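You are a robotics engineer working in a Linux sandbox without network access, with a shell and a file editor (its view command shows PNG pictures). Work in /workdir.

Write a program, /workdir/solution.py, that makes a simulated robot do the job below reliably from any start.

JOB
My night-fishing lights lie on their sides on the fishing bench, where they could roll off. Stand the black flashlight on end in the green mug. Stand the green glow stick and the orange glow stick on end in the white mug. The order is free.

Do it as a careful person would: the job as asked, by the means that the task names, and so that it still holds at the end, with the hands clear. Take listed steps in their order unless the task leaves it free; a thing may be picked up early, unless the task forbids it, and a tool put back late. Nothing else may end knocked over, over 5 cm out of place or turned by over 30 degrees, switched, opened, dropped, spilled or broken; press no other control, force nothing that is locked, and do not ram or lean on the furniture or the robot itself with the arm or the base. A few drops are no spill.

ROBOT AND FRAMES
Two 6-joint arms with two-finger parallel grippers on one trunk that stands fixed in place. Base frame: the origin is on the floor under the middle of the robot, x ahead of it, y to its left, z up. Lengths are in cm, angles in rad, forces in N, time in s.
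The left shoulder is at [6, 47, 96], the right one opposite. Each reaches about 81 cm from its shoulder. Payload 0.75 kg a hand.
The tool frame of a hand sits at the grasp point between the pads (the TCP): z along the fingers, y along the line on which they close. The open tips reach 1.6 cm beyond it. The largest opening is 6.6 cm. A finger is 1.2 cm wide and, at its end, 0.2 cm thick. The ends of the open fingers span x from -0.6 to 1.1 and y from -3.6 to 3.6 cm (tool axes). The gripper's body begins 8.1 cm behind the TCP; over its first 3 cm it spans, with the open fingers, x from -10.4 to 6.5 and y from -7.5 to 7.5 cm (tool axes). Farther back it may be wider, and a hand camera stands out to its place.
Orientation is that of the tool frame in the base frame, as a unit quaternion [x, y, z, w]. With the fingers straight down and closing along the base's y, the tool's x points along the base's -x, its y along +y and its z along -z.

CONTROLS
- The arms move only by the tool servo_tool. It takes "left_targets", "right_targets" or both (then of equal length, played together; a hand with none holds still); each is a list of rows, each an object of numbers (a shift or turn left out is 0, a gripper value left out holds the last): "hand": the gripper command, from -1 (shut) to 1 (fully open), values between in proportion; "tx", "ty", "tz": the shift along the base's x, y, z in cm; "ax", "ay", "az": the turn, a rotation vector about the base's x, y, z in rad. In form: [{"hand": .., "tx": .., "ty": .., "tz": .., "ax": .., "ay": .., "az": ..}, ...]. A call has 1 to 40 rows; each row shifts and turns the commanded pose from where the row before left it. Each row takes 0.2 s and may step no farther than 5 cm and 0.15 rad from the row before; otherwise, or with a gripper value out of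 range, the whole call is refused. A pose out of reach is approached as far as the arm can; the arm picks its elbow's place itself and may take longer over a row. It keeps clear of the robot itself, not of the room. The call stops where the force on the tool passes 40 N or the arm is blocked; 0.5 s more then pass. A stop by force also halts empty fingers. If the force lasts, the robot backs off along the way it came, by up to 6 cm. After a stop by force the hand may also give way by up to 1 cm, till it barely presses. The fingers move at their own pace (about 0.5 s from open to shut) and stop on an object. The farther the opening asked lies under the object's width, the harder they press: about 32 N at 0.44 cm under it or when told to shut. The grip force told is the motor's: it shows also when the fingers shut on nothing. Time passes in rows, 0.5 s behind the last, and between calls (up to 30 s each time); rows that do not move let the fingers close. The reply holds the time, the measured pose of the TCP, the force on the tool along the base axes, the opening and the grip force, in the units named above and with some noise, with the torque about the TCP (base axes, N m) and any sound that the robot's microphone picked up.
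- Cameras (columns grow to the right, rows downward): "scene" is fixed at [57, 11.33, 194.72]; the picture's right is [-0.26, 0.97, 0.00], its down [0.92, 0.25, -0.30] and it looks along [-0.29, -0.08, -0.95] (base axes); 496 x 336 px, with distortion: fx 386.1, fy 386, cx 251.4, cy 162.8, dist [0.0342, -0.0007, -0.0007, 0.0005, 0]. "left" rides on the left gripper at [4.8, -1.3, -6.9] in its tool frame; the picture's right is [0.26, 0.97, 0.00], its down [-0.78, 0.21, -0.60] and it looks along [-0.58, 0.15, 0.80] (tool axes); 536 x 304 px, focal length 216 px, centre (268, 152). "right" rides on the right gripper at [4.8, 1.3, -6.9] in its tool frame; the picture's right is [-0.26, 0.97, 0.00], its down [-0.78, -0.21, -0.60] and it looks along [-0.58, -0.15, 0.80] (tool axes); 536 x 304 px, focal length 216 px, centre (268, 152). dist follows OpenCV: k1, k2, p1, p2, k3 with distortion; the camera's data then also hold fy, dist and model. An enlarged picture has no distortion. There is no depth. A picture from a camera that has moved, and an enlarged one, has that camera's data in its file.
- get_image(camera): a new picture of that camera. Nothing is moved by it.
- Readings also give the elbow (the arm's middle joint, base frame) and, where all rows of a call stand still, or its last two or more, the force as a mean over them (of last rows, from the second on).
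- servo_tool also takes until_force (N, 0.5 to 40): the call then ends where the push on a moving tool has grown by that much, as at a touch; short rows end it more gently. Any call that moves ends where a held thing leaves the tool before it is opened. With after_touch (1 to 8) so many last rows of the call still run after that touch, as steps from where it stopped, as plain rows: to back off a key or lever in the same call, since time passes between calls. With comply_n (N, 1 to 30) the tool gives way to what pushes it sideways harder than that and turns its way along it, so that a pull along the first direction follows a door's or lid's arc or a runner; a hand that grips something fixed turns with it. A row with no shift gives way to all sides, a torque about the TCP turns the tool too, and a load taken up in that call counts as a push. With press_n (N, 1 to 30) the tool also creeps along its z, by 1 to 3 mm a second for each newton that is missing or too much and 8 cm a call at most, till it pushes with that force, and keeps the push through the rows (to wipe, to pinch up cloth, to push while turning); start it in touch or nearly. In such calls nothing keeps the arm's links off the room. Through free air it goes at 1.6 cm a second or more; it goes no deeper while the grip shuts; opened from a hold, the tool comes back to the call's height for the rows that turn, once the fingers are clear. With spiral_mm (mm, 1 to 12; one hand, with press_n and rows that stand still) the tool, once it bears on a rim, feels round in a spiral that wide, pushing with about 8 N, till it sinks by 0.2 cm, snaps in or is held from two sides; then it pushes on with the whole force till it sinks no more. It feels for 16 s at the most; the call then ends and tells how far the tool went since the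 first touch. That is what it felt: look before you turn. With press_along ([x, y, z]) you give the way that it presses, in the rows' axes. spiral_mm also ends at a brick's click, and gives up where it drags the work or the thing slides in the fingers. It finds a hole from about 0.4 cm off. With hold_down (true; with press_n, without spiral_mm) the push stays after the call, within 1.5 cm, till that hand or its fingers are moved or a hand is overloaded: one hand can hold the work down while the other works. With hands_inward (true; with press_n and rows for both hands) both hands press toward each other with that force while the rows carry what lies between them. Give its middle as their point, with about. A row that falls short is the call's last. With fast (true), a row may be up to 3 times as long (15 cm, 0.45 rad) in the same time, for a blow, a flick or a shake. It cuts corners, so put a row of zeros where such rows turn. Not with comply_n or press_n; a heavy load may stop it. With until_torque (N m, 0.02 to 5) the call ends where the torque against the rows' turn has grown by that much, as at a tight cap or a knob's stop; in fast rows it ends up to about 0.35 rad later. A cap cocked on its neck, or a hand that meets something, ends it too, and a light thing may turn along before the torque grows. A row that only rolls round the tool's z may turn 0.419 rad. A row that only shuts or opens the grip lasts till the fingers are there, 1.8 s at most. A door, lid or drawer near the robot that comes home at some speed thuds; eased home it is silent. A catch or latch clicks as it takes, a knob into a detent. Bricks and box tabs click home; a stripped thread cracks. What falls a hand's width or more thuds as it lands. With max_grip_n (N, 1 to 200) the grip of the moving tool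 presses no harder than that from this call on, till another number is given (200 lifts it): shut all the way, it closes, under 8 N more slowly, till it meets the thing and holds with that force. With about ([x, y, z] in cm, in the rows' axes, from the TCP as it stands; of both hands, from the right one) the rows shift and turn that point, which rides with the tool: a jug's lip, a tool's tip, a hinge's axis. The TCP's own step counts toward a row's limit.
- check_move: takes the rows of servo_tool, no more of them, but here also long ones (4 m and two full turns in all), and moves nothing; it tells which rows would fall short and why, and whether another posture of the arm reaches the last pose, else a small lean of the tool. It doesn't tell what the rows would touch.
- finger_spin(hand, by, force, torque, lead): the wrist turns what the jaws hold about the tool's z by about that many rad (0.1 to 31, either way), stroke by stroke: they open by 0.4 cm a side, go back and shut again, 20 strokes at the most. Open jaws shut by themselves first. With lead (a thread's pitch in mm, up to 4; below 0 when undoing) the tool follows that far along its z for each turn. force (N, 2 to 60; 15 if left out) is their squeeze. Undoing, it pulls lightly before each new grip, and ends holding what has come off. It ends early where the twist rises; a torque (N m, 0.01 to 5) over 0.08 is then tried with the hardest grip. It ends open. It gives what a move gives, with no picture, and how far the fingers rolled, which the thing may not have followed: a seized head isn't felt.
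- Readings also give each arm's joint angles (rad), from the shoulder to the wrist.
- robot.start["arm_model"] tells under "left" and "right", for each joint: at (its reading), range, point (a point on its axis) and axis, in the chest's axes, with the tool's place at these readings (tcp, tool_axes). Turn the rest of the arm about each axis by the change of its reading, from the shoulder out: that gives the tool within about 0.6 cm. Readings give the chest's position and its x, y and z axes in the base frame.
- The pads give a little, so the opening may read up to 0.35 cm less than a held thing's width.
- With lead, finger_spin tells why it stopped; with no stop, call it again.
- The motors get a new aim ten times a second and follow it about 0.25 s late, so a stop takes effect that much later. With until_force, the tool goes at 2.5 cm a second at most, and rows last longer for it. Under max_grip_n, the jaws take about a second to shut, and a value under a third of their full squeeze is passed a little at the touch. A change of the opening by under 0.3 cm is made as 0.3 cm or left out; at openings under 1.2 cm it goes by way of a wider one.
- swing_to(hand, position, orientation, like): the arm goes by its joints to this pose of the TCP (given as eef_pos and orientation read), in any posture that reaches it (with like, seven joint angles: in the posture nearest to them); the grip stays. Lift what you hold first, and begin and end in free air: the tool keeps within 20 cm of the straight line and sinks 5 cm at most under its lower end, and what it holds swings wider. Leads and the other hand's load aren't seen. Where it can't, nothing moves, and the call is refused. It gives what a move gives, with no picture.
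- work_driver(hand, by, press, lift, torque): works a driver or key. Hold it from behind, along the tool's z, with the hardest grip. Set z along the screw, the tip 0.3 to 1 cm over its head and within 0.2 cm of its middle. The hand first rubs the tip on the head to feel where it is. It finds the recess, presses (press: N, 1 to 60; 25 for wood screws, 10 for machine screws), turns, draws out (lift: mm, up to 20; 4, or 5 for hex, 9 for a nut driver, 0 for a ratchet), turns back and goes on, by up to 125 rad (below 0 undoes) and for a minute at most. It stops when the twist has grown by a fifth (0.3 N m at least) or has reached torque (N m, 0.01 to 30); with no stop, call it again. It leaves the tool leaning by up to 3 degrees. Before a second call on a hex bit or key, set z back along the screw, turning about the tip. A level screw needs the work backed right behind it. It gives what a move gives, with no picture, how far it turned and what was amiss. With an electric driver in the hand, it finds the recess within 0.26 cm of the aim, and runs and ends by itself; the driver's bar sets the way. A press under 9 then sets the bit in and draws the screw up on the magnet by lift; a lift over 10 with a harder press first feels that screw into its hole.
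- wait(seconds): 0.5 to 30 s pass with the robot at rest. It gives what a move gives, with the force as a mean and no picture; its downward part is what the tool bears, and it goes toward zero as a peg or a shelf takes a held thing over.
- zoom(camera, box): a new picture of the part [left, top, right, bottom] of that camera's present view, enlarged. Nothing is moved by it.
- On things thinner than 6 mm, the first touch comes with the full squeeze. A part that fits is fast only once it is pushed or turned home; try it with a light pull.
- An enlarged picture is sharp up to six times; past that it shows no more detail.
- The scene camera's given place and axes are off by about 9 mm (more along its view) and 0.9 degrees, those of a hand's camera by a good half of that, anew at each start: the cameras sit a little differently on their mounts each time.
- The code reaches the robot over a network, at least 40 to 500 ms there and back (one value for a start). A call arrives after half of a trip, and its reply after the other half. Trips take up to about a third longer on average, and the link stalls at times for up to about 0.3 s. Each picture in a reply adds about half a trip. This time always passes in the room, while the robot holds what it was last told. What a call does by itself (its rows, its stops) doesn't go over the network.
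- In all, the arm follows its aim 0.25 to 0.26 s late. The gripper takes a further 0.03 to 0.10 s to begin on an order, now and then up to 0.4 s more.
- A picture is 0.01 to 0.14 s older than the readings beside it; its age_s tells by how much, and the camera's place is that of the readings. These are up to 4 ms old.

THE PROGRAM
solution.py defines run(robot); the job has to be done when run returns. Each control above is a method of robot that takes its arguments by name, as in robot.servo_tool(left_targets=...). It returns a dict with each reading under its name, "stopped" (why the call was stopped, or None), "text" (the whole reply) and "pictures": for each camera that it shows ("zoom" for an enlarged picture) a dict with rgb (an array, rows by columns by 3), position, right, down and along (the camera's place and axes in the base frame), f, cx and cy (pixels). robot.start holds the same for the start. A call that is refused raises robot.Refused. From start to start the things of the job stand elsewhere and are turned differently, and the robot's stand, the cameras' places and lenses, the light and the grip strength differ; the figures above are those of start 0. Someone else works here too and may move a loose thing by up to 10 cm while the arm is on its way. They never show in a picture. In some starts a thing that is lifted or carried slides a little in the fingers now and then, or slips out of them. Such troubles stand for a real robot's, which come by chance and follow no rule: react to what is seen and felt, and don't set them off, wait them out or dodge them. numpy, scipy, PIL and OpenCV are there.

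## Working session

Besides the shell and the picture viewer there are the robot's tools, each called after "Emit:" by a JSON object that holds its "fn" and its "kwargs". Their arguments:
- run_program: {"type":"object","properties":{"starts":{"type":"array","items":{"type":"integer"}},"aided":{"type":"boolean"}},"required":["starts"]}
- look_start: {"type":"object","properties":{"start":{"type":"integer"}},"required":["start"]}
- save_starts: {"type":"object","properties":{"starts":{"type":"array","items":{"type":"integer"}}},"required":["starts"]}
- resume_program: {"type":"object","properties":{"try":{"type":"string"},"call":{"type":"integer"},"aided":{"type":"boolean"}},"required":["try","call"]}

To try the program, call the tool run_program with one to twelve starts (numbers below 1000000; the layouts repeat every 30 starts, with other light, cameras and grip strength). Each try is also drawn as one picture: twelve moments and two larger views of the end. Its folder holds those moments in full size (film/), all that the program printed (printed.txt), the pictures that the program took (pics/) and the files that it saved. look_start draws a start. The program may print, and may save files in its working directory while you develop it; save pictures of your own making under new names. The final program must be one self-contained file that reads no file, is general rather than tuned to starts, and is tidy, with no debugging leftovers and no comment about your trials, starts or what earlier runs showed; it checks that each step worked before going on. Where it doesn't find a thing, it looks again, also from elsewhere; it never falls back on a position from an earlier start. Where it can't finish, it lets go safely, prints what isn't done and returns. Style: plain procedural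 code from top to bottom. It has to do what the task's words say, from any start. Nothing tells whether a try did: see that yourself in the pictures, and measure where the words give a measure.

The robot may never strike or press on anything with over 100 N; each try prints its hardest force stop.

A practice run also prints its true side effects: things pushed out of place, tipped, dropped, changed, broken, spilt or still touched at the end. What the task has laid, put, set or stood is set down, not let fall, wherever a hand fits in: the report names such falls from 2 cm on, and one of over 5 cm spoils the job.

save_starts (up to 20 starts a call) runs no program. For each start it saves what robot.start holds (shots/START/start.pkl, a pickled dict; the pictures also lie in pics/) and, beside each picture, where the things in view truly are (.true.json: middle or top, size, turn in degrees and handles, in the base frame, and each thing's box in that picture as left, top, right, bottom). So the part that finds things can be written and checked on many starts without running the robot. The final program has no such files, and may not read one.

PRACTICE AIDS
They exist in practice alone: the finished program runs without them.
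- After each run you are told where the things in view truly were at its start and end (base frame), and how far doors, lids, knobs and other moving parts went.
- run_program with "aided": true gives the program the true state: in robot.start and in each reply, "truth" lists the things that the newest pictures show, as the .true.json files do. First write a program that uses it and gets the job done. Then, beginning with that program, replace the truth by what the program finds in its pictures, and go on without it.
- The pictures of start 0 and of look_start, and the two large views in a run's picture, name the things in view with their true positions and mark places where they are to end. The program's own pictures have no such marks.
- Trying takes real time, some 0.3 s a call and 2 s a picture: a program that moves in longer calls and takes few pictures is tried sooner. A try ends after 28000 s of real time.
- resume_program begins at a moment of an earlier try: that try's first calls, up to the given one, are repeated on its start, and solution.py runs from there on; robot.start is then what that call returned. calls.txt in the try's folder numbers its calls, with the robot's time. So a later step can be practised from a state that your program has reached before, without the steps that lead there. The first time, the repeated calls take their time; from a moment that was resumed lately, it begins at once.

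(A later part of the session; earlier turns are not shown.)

View /workdir/dev/v1.png

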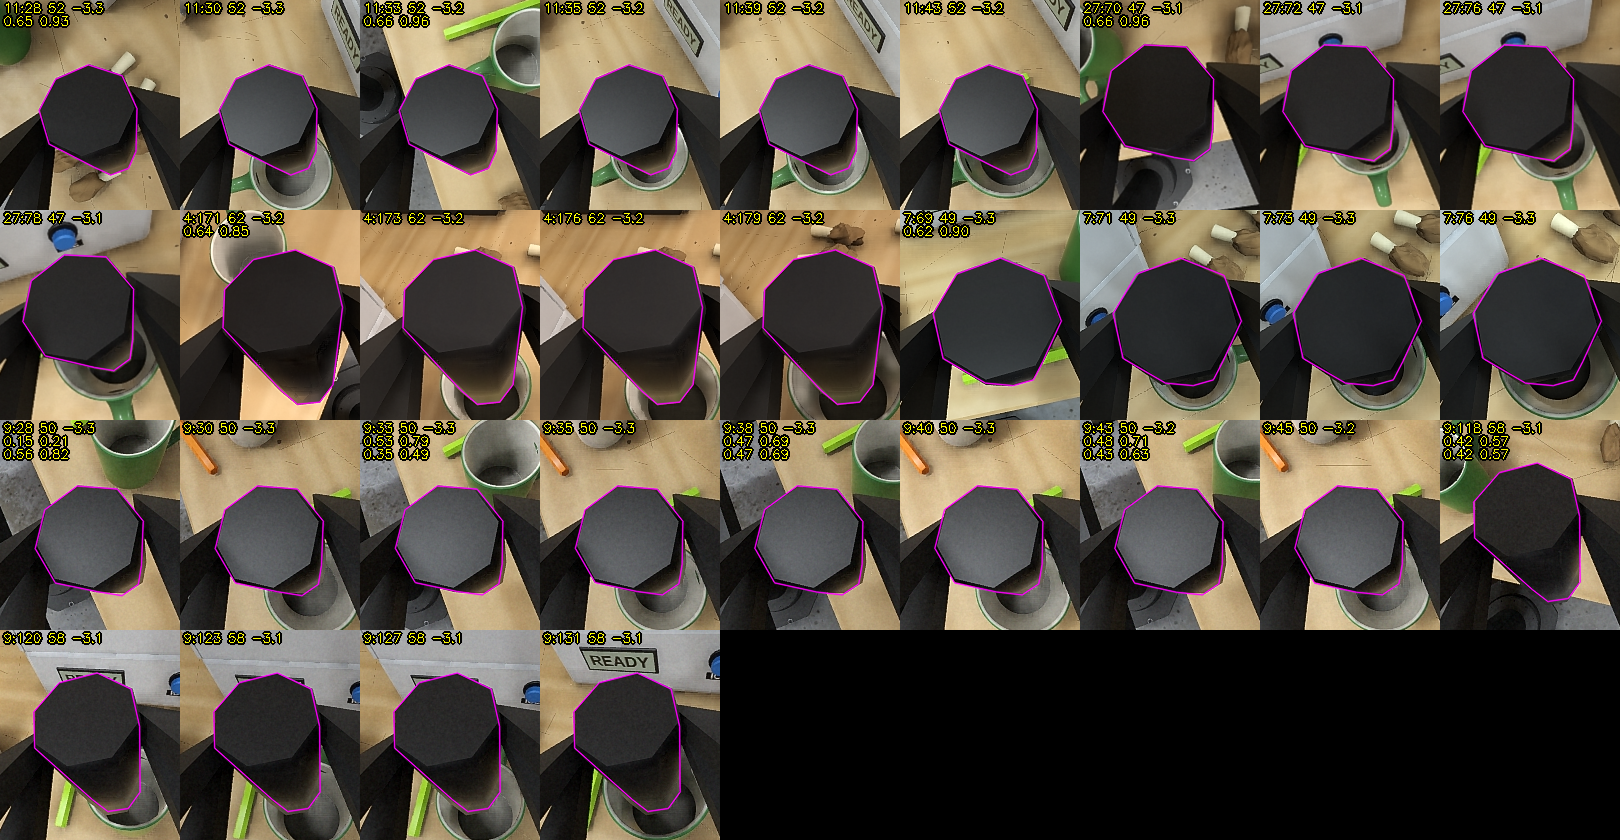

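View /workdir/dev/v.png

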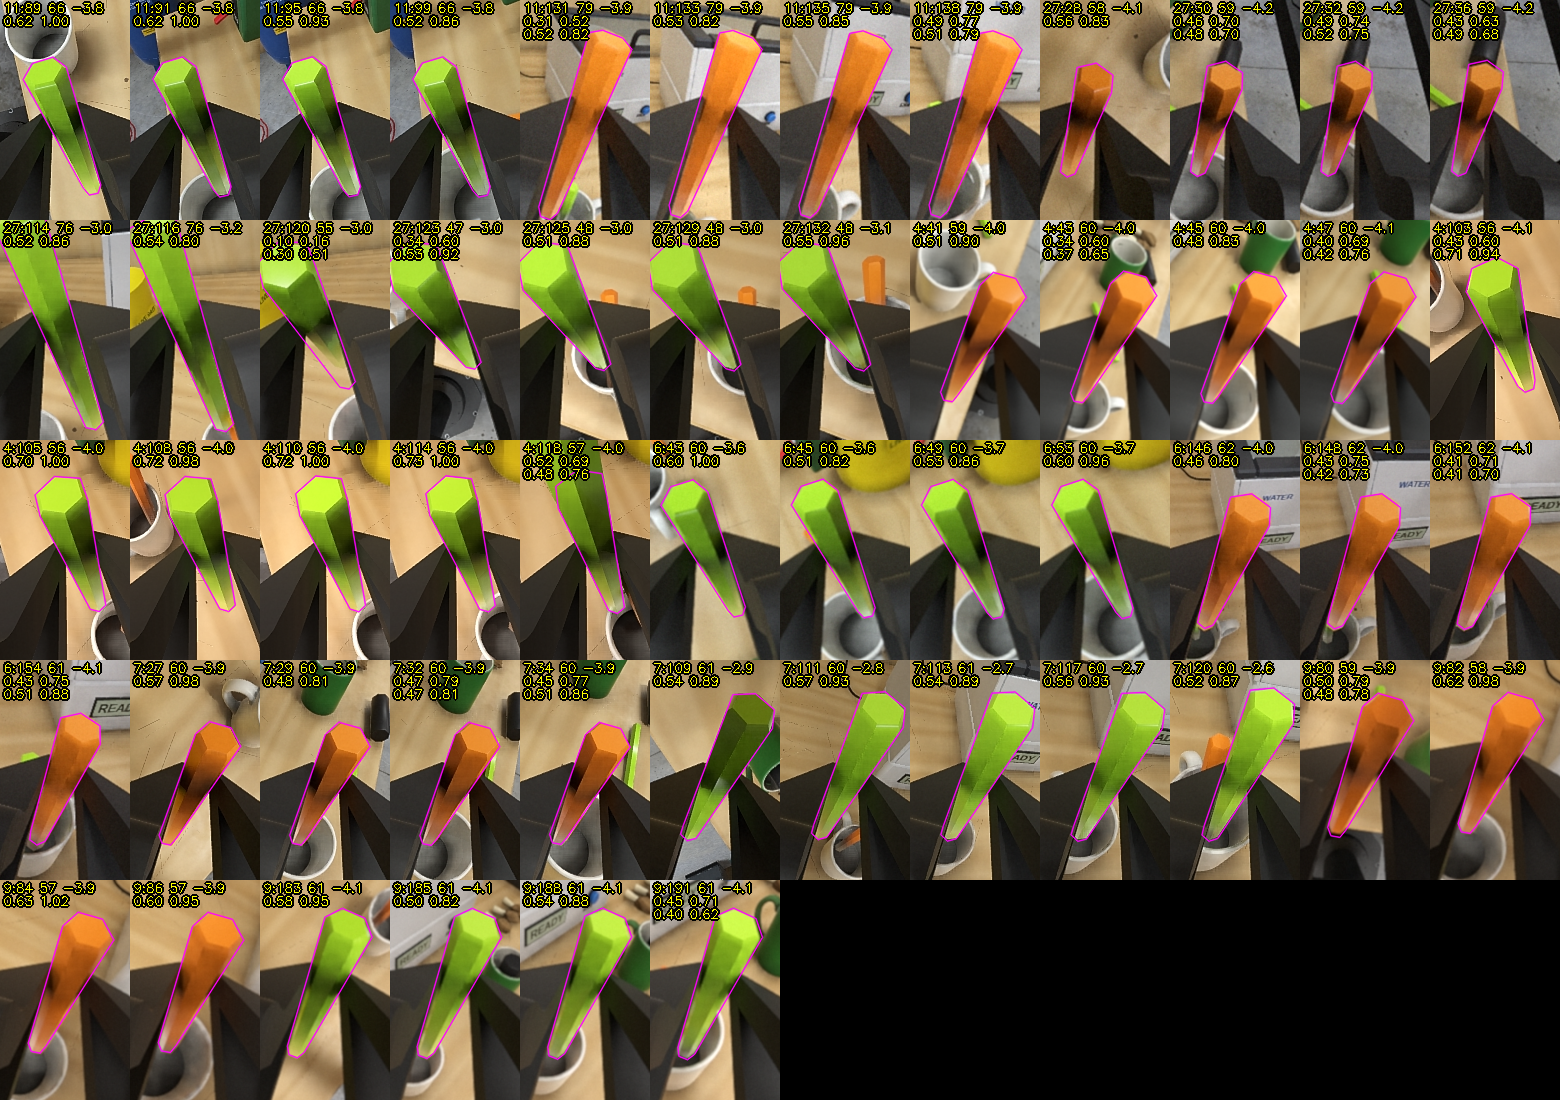

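```bash
cd /workdir && wc -l src/*.py && cat src/a_head.py src/b_vision.py
```

```text
  140 src/a_head.py
  306 src/b_vision.py
  279 src/c_plan.py
  112 src/d_motion.py
  241 src/e_survey.py
  267 src/f_job.py
 1345 total
"""Stand the flashlight in the green mug and both glow sticks in the white mug.

Each light is gripped near one end with the hand leaning back, so that a quarter
turn leaves it hanging upright with the hand camera looking down along it.  The
scene camera gives the rough layout; the hand camera guides the last centimetres.
Lengths are in cm and angles in rad.  A pose is a pair (position, rotation matrix).
"""
import itertools

import cv2
import numpy as np
from scipy.ndimage import map_coordinates
from scipy.spatial.transform import Rotation

UP = np.array([0.0, 0.0, 1.0])
BENCH = 88.0
BENCH_AREA = (22.0, 76.0, -62.0, 58.0)
CLUTTER_PLANE, CLUTTER_CELL = BENCH + 1.0, 0.5
MUG_RADIUS, MUG_BORE = 3.9, 3.5
MUG_RIM, MUG_FLOOR = BENCH + 9.5, BENCH + 0.7

# The lights are prisms; radius is taken over the corners and rest is the height of the lying axis.
# They are approached with that opening and held at one of the slants, with the fingertips
# at one of the insets from the end that is to be the top (the best first).
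# In its mug, a light feels for the floor down to sink below where that is expected.
STICK = dict(cue="stick", length=14.0, radius=0.8, sides=6, rest=0.7, mug="white mug",
             opening=4.0, sink=1.5, insets=(3.0, 4.0, 1.8), slants=np.radians([60, 53, 67, 46, 74, 80]))
LIGHTS = {
    "flashlight": dict(cue="flashlight", length=10.0, radius=2.0, sides=8, rest=1.9, mug="green mug",
                       opening=6.6, sink=0.5, insets=(1.8,), slants=np.radians([52, 47, 57, 62])),
    "green stick": STICK,
    "orange stick": STICK,
}
MUGS = ("green mug", "white mug")

SIDE = {"right": 1, "left": -1}
UPPER_ARM, UPPER_ARM_BEND, FOREARM, HAND_LENGTH = 30.59, 0.1974, 30.0, 20.0
TIP = np.array([0.3, 0.0, 1.6])
FULL_OPENING = 6.6
# The joints' ranges, less the stretched elbow and the straight wrist, where the arm loses its way.
JOINT_LOW = np.array([-3.05, -1.81, 0.35, -3.05, 0.25, -3.05])
JOINT_HIGH = np.array([3.05, 1.22, 3.10, 3.05, 2.19, 3.05])
# A first guess at how far a joint's command has to lead before friction lets the joint move.
JOINT_PLAY = np.array([0.004, 0.016, 0.010, 0.004, 0.004, 0.004])
# Distances from the grip at which the hand stops to look on its way in.
STATIONS = (14.0, 7.0, 3.0)
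LIFT = 13.0
# Heights over its final place at which a held light stops while the hand looks again.
HEIGHTS = (10.0, 6.0, 0.7)
# How much the fingers open to let go, and how often the bench is looked over and a light tried.
RELEASE, ROUNDS = 1.1, 14
# Sideways leans of the hand, which keep its wide body off a mug beside the light.
ROLLS = (0.0, -0.18, 0.18, -0.36, 0.36, -0.52, 0.52)


# ---------------------------------------------------------------- geometry

def turn(vector):
    return Rotation.from_rotvec(vector).as_matrix()


def turn_vector(matrix):
    return Rotation.from_matrix(matrix).as_rotvec()


def unit(vector):
    return vector / np.linalg.norm(vector, axis=-1, keepdims=True)


def level(heading):
    return np.stack([np.cos(heading), np.sin(heading), 0 * heading], -1)


def ring(radius, count=48, start=0.0):
    return radius * level(start + np.arange(count) * 2 * np.pi / count)


def place(pose, points):
    """Points of a body frame in the base frame."""
    return pose[0] + np.asarray(points) @ pose[1].T


def chain(outer, inner):
    return place(outer, inner[0]), outer[1] @ inner[1]


def inverse(pose):
    return -pose[1].T @ pose[0], pose[1].T


def lying(centre, heading):
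    """Pose of a lying light: z runs along it and y across it, level with the bench."""
    along = level(heading)
    return np.array(centre, float), np.column_stack([-UP, np.cross(UP, along), along])


def upright(foot, down, name, heading=0.0):
    """Pose of a light standing on its foot: z runs down along it and x toward the heading."""
    across = unit(np.cross(down, level(heading)))
    return foot - down * LIGHTS[name]["length"] / 2, np.column_stack([np.cross(across, down), across, down])


def light_corners(name, grown=0.0):
    light = LIGHTS[name]
    face, half = ring(light["radius"] + grown, light["sides"], np.pi / light["sides"]), light["length"] / 2 + grown
    return np.vstack([face - UP * half, face + UP * half])


def mug_corners(grown=0.0):
    """A mug's body; its frame is at the middle of the rim, with x toward the handle."""
    return np.vstack([ring(MUG_RADIUS + grown), ring(MUG_RADIUS + grown) - UP * (MUG_RIM - BENCH)])


def finger_corners(side, opening, back):
    """One finger in the tool frame, from its tip back to z = back."""
    corners = []
    for z in (TIP[2], back):
        depth = TIP[2] - z
        for x in (-0.2 - 0.35 * depth, 0.79 + 0.2 * depth):
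            for y in (0.04 + 0.094 * depth, 0.17 + 0.45 * depth):
                corners.append([x, side * (opening / 2 + y), z])
    return np.array(corners)


def grip_pose(name, slant, inset, roll=0.0):
    """The tool's pose in a light's frame: fingers at an angle to it, their tips inset from its top end."""
    light = LIGHTS[name]
    depth = min(0.6, light["rest"] - 0.5 * abs(np.cos(slant)) - 1.3 * light["radius"] * abs(np.sin(roll)))
    rotation = turn(roll * UP) @ turn([0, slant, 0])
    return np.array([depth, 0, inset - light["length"] / 2]) - rotation @ TIP, rotation


def backed(pose, distance):
    """A tool pose drawn back along its fingers."""
    return pose[0] - distance * pose[1][:, 2], pose[1]


def raised(pose, height):
    return pose[0] + height * UP, pose[1]


# ---------------------------------------------------------------- pictures

def ramp(value, low, high):
    return np.clip((value - low) / (high - low), 0, 1)


def camera_pose(picture):
    axes = np.column_stack([picture["right"], picture["down"], picture["along"]])
    return np.array(picture["position"], float), Rotation.from_matrix(axes).as_matrix()


def make_view(picture):
    """A picture's camera data and its colour cues, each taken relative to the bench's wood."""
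    rgb = cv2.GaussianBlur(picture["rgb"].astype(np.float32), (0, 0), 0.6)
    greenish = np.log((rgb[..., 1] + 10) / (rgb[..., 0] + 10))
    clipped = rgb[..., :2].max(2) > 248
    # Where wood is overexposed, its red and green are restored from its blue.
    burnt = ramp(rgb[..., :1], 246, 252) * ramp(rgb[..., 2:], 238, 222)
    rgb += burnt * np.maximum(rgb[..., 2:] * np.float32([1.6, 1.38, 1]) - rgb, 0)
    logs = np.log(rgb + 10)
    r, g, b = logs.transpose(2, 0, 1)
    wood = (r - b > 0.3) & (r - b < 0.7) & (g < r) & (g > r - 0.3) & (r > 4.8)
    wood_colour = np.median(logs[wood], 0) if wood.sum() > 500 else np.log([200, 170, 122])
    r, g, b = (logs - wood_colour.astype(np.float32)).transpose(2, 0, 1)
    bright, warm, cool = (r + g + b) / 3, r - b, (g + b) / 2 - r
    peak = np.maximum(r, g)
    vivid = ramp(np.where(clipped, np.maximum(peak, 0.1), peak) - b, 0.15, 0.8)
    stick = vivid * ramp(peak, -0.75, -0.45) * ramp(warm, -0.15, 0)
    # Seen along its length a stick looks pale, and only its hue tells it from wood, mug and fingers.
    lime = ramp(g - r + 0.5 * (g - b), 0.04, 0.4) * ramp(g - r, 0.05, 0.2)
    lime *= 1 - ramp(g - r, 0.35, 0.5) * ramp(warm, 0.1, -0.05)
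    cues = {
        "flashlight": ramp(-bright, 0.25, 1.2) * ramp(g - r, 0.45, 0.3) * ramp(warm, 0.3, 0.1),
        "stick": stick,
        "green stick": np.maximum(lime, stick * clipped * ramp(greenish, -0.08, -0.02)),
        "orange stick": np.maximum(ramp(r - g, 0.03, 0.25), stick * clipped * ramp(greenish, -0.03, -0.1)),
        "green": ramp(g - r, 0.25, 0.45) * ramp(warm, 0.25, 0.1),
        "grey": ramp(warm, -0.12, -0.25) * ramp(g - r, 0.4, 0.28),
        "wood": ramp(cool, 0.16, 0.08) * ramp(warm, 0.4, 0.28) * ramp(g - r, 0.16, 0.08) * ramp(bright, -0.9, -0.7),
        "cool": ramp(cool, 0.0, 0.28),
        "shade": -bright,
        "rough": ramp(cv2.morphologyEx(bright, cv2.MORPH_GRADIENT, np.ones((3, 3), np.uint8)), 0.15, 0.4),
    }
    return dict(picture, cues=cues, hidden=np.zeros(wood.shape, np.uint8), pose=camera_pose(picture))


def project(view, points):
    """Columns and rows at which points of the base frame show."""
    local = place(inverse(view["pose"]), points)
    depth = np.maximum(local[..., 2], 0.3)
    x, y = local[..., 0] / depth, local[..., 1] / depth
    if "dist" in view:
        k1, k2, p1, p2, k3 = view["dist"]
        rr = np.minimum(x * x + y * y, 2.0)
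        scale = 1 + rr * (k1 + rr * (k2 + rr * k3))
        x, y = (x * scale + 2 * p1 * x * y + p2 * (rr + 2 * x * x),
                y * scale + 2 * p2 * x * y + p1 * (rr + 2 * y * y))
    return np.stack([view["cx"] - 0.5 + view["f"] * x, view["cy"] - 0.5 + view.get("fy", view["f"]) * y], -1)


def sample(image, pixels, outside=0.0):
    return map_coordinates(image, [pixels[..., 1], pixels[..., 0]], order=1, cval=outside, output=np.float32)


def hide(view, points, margin=3):
    """Mark the part of the view that a convex body covers."""
    hull = cv2.convexHull(np.clip(project(view, points), -1e4, 1e4).round().astype(np.int32))
    cv2.fillConvexPoly(view["hidden"], hull, 1)
    cv2.polylines(view["hidden"], [hull], True, 1, 2 * margin + 1)


def silhouette(view, pose, corners, cue, count=100):
    """Points spread over a convex body's outline, with their outward directions in the picture."""
    pixels = project(view, place(pose, corners))
    order = cv2.convexHull(pixels.astype(np.float32), returnPoints=False).ravel()
    edges = pixels[np.roll(order, -1)] - pixels[order]
    ends = np.r_[0, np.cumsum(np.linalg.norm(edges, axis=1))]
    spots = np.interp((np.arange(count) + 0.5) / count * ends[-1], ends, np.arange(len(ends)))
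    edge, part = spots.astype(int), (spots % 1)[:, None]
    first, second = corners[order[edge]], corners[np.roll(order, -1)[edge]]
    depths = [np.maximum(place(chain(inverse(view["pose"]), pose), c)[:, 2:], 0.3) for c in (first, second)]
    part = part * depths[0] / (part * depths[0] + (1 - part) * depths[1])
    outward = unit(edges[edge][:, ::-1] * [1, -1])
    return first + part * (second - first), outward, cue


def find_edges(view, pose, outline, reach):
    """Search across an outline for the steepest fall of its cue; gives offsets and weights."""
    points, outward, cue = outline
    steps = np.arange(-reach - 1.5, reach + 1.6, 0.5)
    pixels = project(view, place(pose, points))[:, None] + steps[:, None] * outward[:, None]
    profile = sample(view["cues"][cue], pixels)
    covered = sample(view["hidden"], pixels, 1.0) > 0
    fall = np.where(covered[:, :-4] | covered[:, 4:], 0, profile[:, :-4] - profile[:, 4:])
    steps = steps[2:-2]
    best = 1 + np.argmax((fall * (1 - 0.3 * (steps / reach) ** 2))[:, 1:-1], 1)
    before, peak, after = (fall[np.arange(len(best)), best + k] for k in (-1, 0, 1))
    shift = np.clip(0.5 * (before - after) / np.minimum(before - 2 * peak + after, -1e-6), -1, 1)
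    return steps[best] + 0.5 * shift, ramp(peak, 0.08, 0.3), ~covered[:, covered.shape[1] // 2]


def fit_pose(view, outlines, pose, shift_sd, turn_sd, reach):
    """Move a pose until its outlines lie on the picture's edges.

    shift_sd (base axes) and turn_sd (body axes) say how far it may be from the given pose.
    Gives the pose and the number of outline points on an edge, over all and over the unhidden ones.
    """
    def moved(x):
        return pose[0] + x[:3], pose[1] @ turn(x[3:])

    stiffness = 1 / np.r_[np.ones(3) * shift_sd, np.ones(3) * turn_sd]
    x = np.zeros(6)
    for span in np.maximum(2.5, reach * 0.7 ** np.arange(9)):
        parts = outlines(moved(x))
        found = [find_edges(view, moved(x), part, span) for part in parts]
        points, outward = (np.vstack([part[k] for part in parts]) for k in (0, 1))
        offset, strength, visible = (np.concatenate([part[k] for part in found]) for k in range(3))

        def across(x):
            return np.sum(project(view, place(moved(x), points)) * outward, 1)

        goal = across(x) + offset
        for tolerance in (span, span / 2.5, span / 5, span / 5):
            miss = goal - across(x)
            slope = np.column_stack([(across(x + 1e-4 * e) - across(x)) / 1e-4 for e in np.eye(6)])
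            weight = strength / (1 + (miss / tolerance) ** 2) / span ** 2
            x = x + np.linalg.solve(slope.T @ (weight[:, None] * slope) + np.diag(stiffness ** 2),
                                    slope.T @ (weight * miss) - stiffness ** 2 * x)
    on_edge = np.sum((strength > 0.3) & (abs(goal - across(x)) < 1.2))
    return moved(x), on_edge / len(points), on_edge / max(visible.sum(), 1)


def light_outline(view, pose, corners, cue):
    """A light's outline, with enough points on each end to tell where it is."""
    points, outward, _ = silhouette(view, pose, corners, cue, 600)
    part = np.round(points[:, 2] / corners[:, 2].max() * 0.5001)
    groups = [group for group in (np.flatnonzero(part == end) for end in (-1, 0, 1)) if len(group)]
    counts = [max(18, len(group) // 8) for group in groups]
    chosen = np.concatenate([group[np.arange(count) * len(group) // count] for group, count in zip(groups, counts)])
    return points[chosen], outward[chosen], cue


def light_colour(view, name, cue, pose, grown):
    """The mean of a cue along a line that runs outside a light's outline, or inside it."""
    pixels = project(view, place(pose, light_outline(view, pose, light_corners(name, grown), cue)[0]))
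    seen = sample(view["hidden"], pixels, 1.0) == 0
    return np.sum(sample(view["cues"][cue], pixels) * seen) / (seen.sum() + 4)


def light_contrast(view, name, cue, pose):
    return light_colour(view, name, cue, pose, -0.3) - light_colour(view, name, cue, pose, 0.6)


def fit_light(view, name, cue, guesses, shift_sd, tilt_sd, reach):
    """Fit a light's prism from the likeliest of some poses, turned both to a face and to an edge."""
    corners = light_corners(name)
    guesses = sorted(guesses, key=lambda pose: -light_contrast(view, name, cue, pose))
    fits = [fit_pose(view, lambda at: [light_outline(view, at, corners, cue)], (pose[0], pose[1] @ turn(roll * UP)),
                     shift_sd, np.r_[np.ones(2) * tilt_sd, 0.15], reach)
            for pose in guesses[:2] for roll in (0, np.pi / LIGHTS[name]["sides"])]
    return max(fits, key=lambda fit: fit[1])


def nearby(pose, reach, angle):
    """Poses of a lying light all round a given one."""
    steps = np.linspace(-reach, reach, 7)
    return [(place(pose, [0, across, along]), turn(swivel * UP) @ pose[1])
            for across in steps for along in steps[1::2] for swivel in (-angle, 0, angle)]


def fit_mug(view, pose, shift_sd, tilt_sd, reach):
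    """Fit a mug by its outline and the edge of its floor; its frame is at the middle of the rim."""
    floor = ring(MUG_BORE) - UP * (MUG_RIM - MUG_FLOOR)

    def outlines(at):
        points, outward, cue = silhouette(view, at, floor, "shade", 50)
        eye = place(inverse(at), view["pose"][0])
        at_rim = points + (eye - points) * (points[:, 2:] / (points[:, 2:] - eye[2]))
        seen = np.linalg.norm(at_rim, axis=1) < MUG_BORE - 0.3
        return [silhouette(view, at, mug_corners(), "cool"), (points[seen], outward[seen], cue)]

    return fit_pose(view, outlines, pose, shift_sd, [tilt_sd, tilt_sd, 1e-3], reach)


def fit_mug_below(view, mug, reach):
    """Fit a mug that shows only in part, between the fingers, from the likeliest places within reach."""
    points, outward, _ = silhouette(view, mug, mug_corners(), "cool")
    off_handle = (points[:, 0] < 0) | (abs(points[:, 1]) > 1.2)
    steps = np.arange(-reach, reach, 0.15)
    shifts = np.array([shift for shift in itertools.product(steps, steps, [0]) if np.linalg.norm(shift) < reach])
    outline, bore, lip = (project(view, place(mug, line) + shifts[:, None])
                          for line in (points[off_handle], ring(MUG_BORE - 0.4, 100), ring(MUG_BORE + 0.2, 100)))
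    pairs = [("cool", outline - span * outward[off_handle], outline + span * outward[off_handle]) for span in (2, 5)]
    score, fits = -0.5 * np.linalg.norm(shifts, axis=1), []
    for cue, inner, outer in pairs + [("shade", bore, lip)]:
        seen = sample(view["hidden"], inner, 1.0) + sample(view["hidden"], outer, 1.0) == 0
        contrast = sample(view["cues"][cue], inner) - sample(view["cues"][cue], outer)
        score += np.sum((np.clip(contrast, -0.3, 0.5) - 0.1) * seen, 1)

    def outlines(at):
        return [silhouette(view, at, mug_corners(), "cool"), silhouette(view, at, ring(MUG_BORE), "shade", 50)]

    for _ in range(3):
        best = shifts[np.argmax(score)]
        score[np.linalg.norm(shifts - best, axis=1) < 0.5] = -np.inf
        fits.append(fit_pose(view, outlines, (mug[0] + best, np.eye(3)), [0.5, 0.5, 0.3], [0.035, 0.035, 1e-3], 5))
    return max(fits, key=lambda fit: fit[1])


def overhead(view, cue, height, area, cell):
    """A cue mapped onto a level plane, with the mask of what the camera sees of that plane."""
    x, y = np.meshgrid(np.arange(area[0], area[1], cell), np.arange(area[2], area[3], cell), indexing="ij")
    points = np.dstack([x, y, np.full(x.shape, height)])
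    pixels = project(view, points)
    seen = (sample(view["hidden"], pixels, 1.0) == 0).astype(np.float32)
    return sample(view["cues"][cue], pixels) * seen, seen, points


def around(point, reach):
    return point[0] - reach, point[0] + reach, point[1] - reach, point[1] + reach


def mean_under(image, shape):
    return cv2.filter2D(image, -1, shape.astype(np.float32) / shape.sum(), borderType=cv2.BORDER_CONSTANT)


def spot_lights(view, name, edge, count, cell=0.25):
    """The likeliest poses of a light of this kind lying on the bench: its colour in the midst of wood."""
    light = LIGHTS[name]
    colour, seen, points = overhead(view, light["cue"], BENCH + light["rest"], (edge + 0.5, *BENCH_AREA[1:]), cell)
    wood = overhead(view, "wood", BENCH + light["rest"], (edge + 0.5, *BENCH_AREA[1:]), cell)[0]
    grid = np.mgrid[-38:39, -38:39] * cell
    headings, scores = np.arange(0, np.pi, np.pi / 36), []
    for heading in headings:
        along = abs(grid[0] * np.cos(heading) + grid[1] * np.sin(heading)) - light["length"] / 2
        across = abs(grid[1] * np.cos(heading) - grid[0] * np.sin(heading)) - light["radius"]
        gap = np.maximum(along, across)
        body, border = gap < -0.15, (gap > 0.7) & (gap < 2.0)
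        contrast = mean_under(colour, body) - mean_under(colour, border)
        scores.append(contrast * ramp(mean_under(wood, border) / (mean_under(seen, border) + 0.02), 0.45, 0.7))
    score, best, poses = np.max(scores, 0), np.argmax(scores, 0), []
    while len(poses) < count and score.max() > 0.2:
        at = np.unravel_index(np.argmax(score), score.shape)
        poses.append(lying(points[at], headings[best[at]]))
        x, y, z = np.moveaxis(abs(place(inverse(poses[-1]), points)), -1, 0)
        score[(y < light["radius"] + 1.0) & (z < light["length"])] = 0
    return poses


def spot_mugs(view, area, count, cell=0.2):
    """The likeliest places of mug rims within an area: a bright lip round grey, in the midst of wood."""
    grey, seen, points = overhead(view, "grey", MUG_RIM, area, cell)
    wood, green, stick, shade = (overhead(view, cue, MUG_RIM, area, cell)[0] for cue in ("wood", "green", "stick", "shade"))
    radius, shade = np.hypot(*np.mgrid[-27:28, -27:28]) * cell, np.minimum(shade, 0.5)

    def band(image, inner, outer):
        shape = (radius >= inner) & (radius < outer)
        return mean_under(image, shape) / np.maximum(mean_under(seen * (1 - stick), shape), 0.45)

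    lip = band(shade, 2.6, 3.3) - band(shade, MUG_BORE, MUG_RADIUS - 0.1)
    score = band(grey, 2.2, 3.5) * ramp(band(wood + green, 4.1, 5.0), 0.1, 0.9) * (0.5 + ramp(lip, -0.2, 0.4) / 2)
    spots = []
    while len(spots) < count and score.max() > 0.15:
        centre = points[np.unravel_index(np.argmax(score), score.shape)]
        spots.append(((centre, np.eye(3)), score.max()))
        score[np.linalg.norm(points - centre, axis=2) < 2 * MUG_BORE] = 0
    return spots


def bench_edge(view):
    """The x of the bench's front edge."""
    wood, seen, points = overhead(view, "wood", BENCH, BENCH_AREA, CLUTTER_CELL)
    share = wood.sum(1) / (seen.sum(1) + 1)
    return points[np.argmax(share > 0.6 * share.max()), 0, 0]


def map_clutter(view, things):
    """Distance maps to whatever else covers the bench, split into big (tall) and small (low) things."""
    known = dict(view, hidden=view["hidden"].copy())
    for name, pose in things.items():
        if name in MUGS:
            hide(known, place(pose, mug_corners(1.3)))
            hide(known, place(pose, list(itertools.product((3, 8.5), (-1.5, 1.5), (0, -8)))))
        else:
            hide(known, place(pose, light_corners(name)), margin=5)
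    wood, seen, points = overhead(view, "wood", CLUTTER_PLANE, BENCH_AREA, CLUTTER_CELL)
    rough, uncovered, _ = overhead(known, "rough", CLUTTER_PLANE, BENCH_AREA, CLUTTER_CELL)
    x, edge = points[..., 0], bench_edge(view)
    unknown = (seen > 0) & (uncovered > 0) & (x > edge + 3)
    other, rough = (((wood < 0.5) & unknown).astype(np.uint8), ((rough > 0.3) & unknown).astype(np.uint8))

    def disc(radius):
        return cv2.getStructuringElement(cv2.MORPH_ELLIPSE, (int(radius / CLUTTER_CELL) * 2 + 1,) * 2)

    other = cv2.morphologyEx(other, cv2.MORPH_OPEN, disc(0.5))
    big = cv2.morphologyEx(cv2.morphologyEx(other, cv2.MORPH_CLOSE, disc(0.5)), cv2.MORPH_OPEN, disc(2.5))
    tall = (cv2.dilate(big, disc(5)) * other > 0) | ((seen == 0) & (x > edge + 27))
    rough = cv2.morphologyEx(cv2.morphologyEx(rough, cv2.MORPH_CLOSE, disc(1.0)), cv2.MORPH_OPEN, disc(1.0))
    low = (rough > 0) | ((seen == 0) & (x > edge))

    def distance(mask):
        return CLUTTER_CELL * cv2.distanceTransform((~mask).astype(np.uint8), cv2.DIST_L2, 5)

    return dict(eye=view["pose"][0], origin=points[0, 0], edge=edge, tall=distance(tall), low=distance(low))
```

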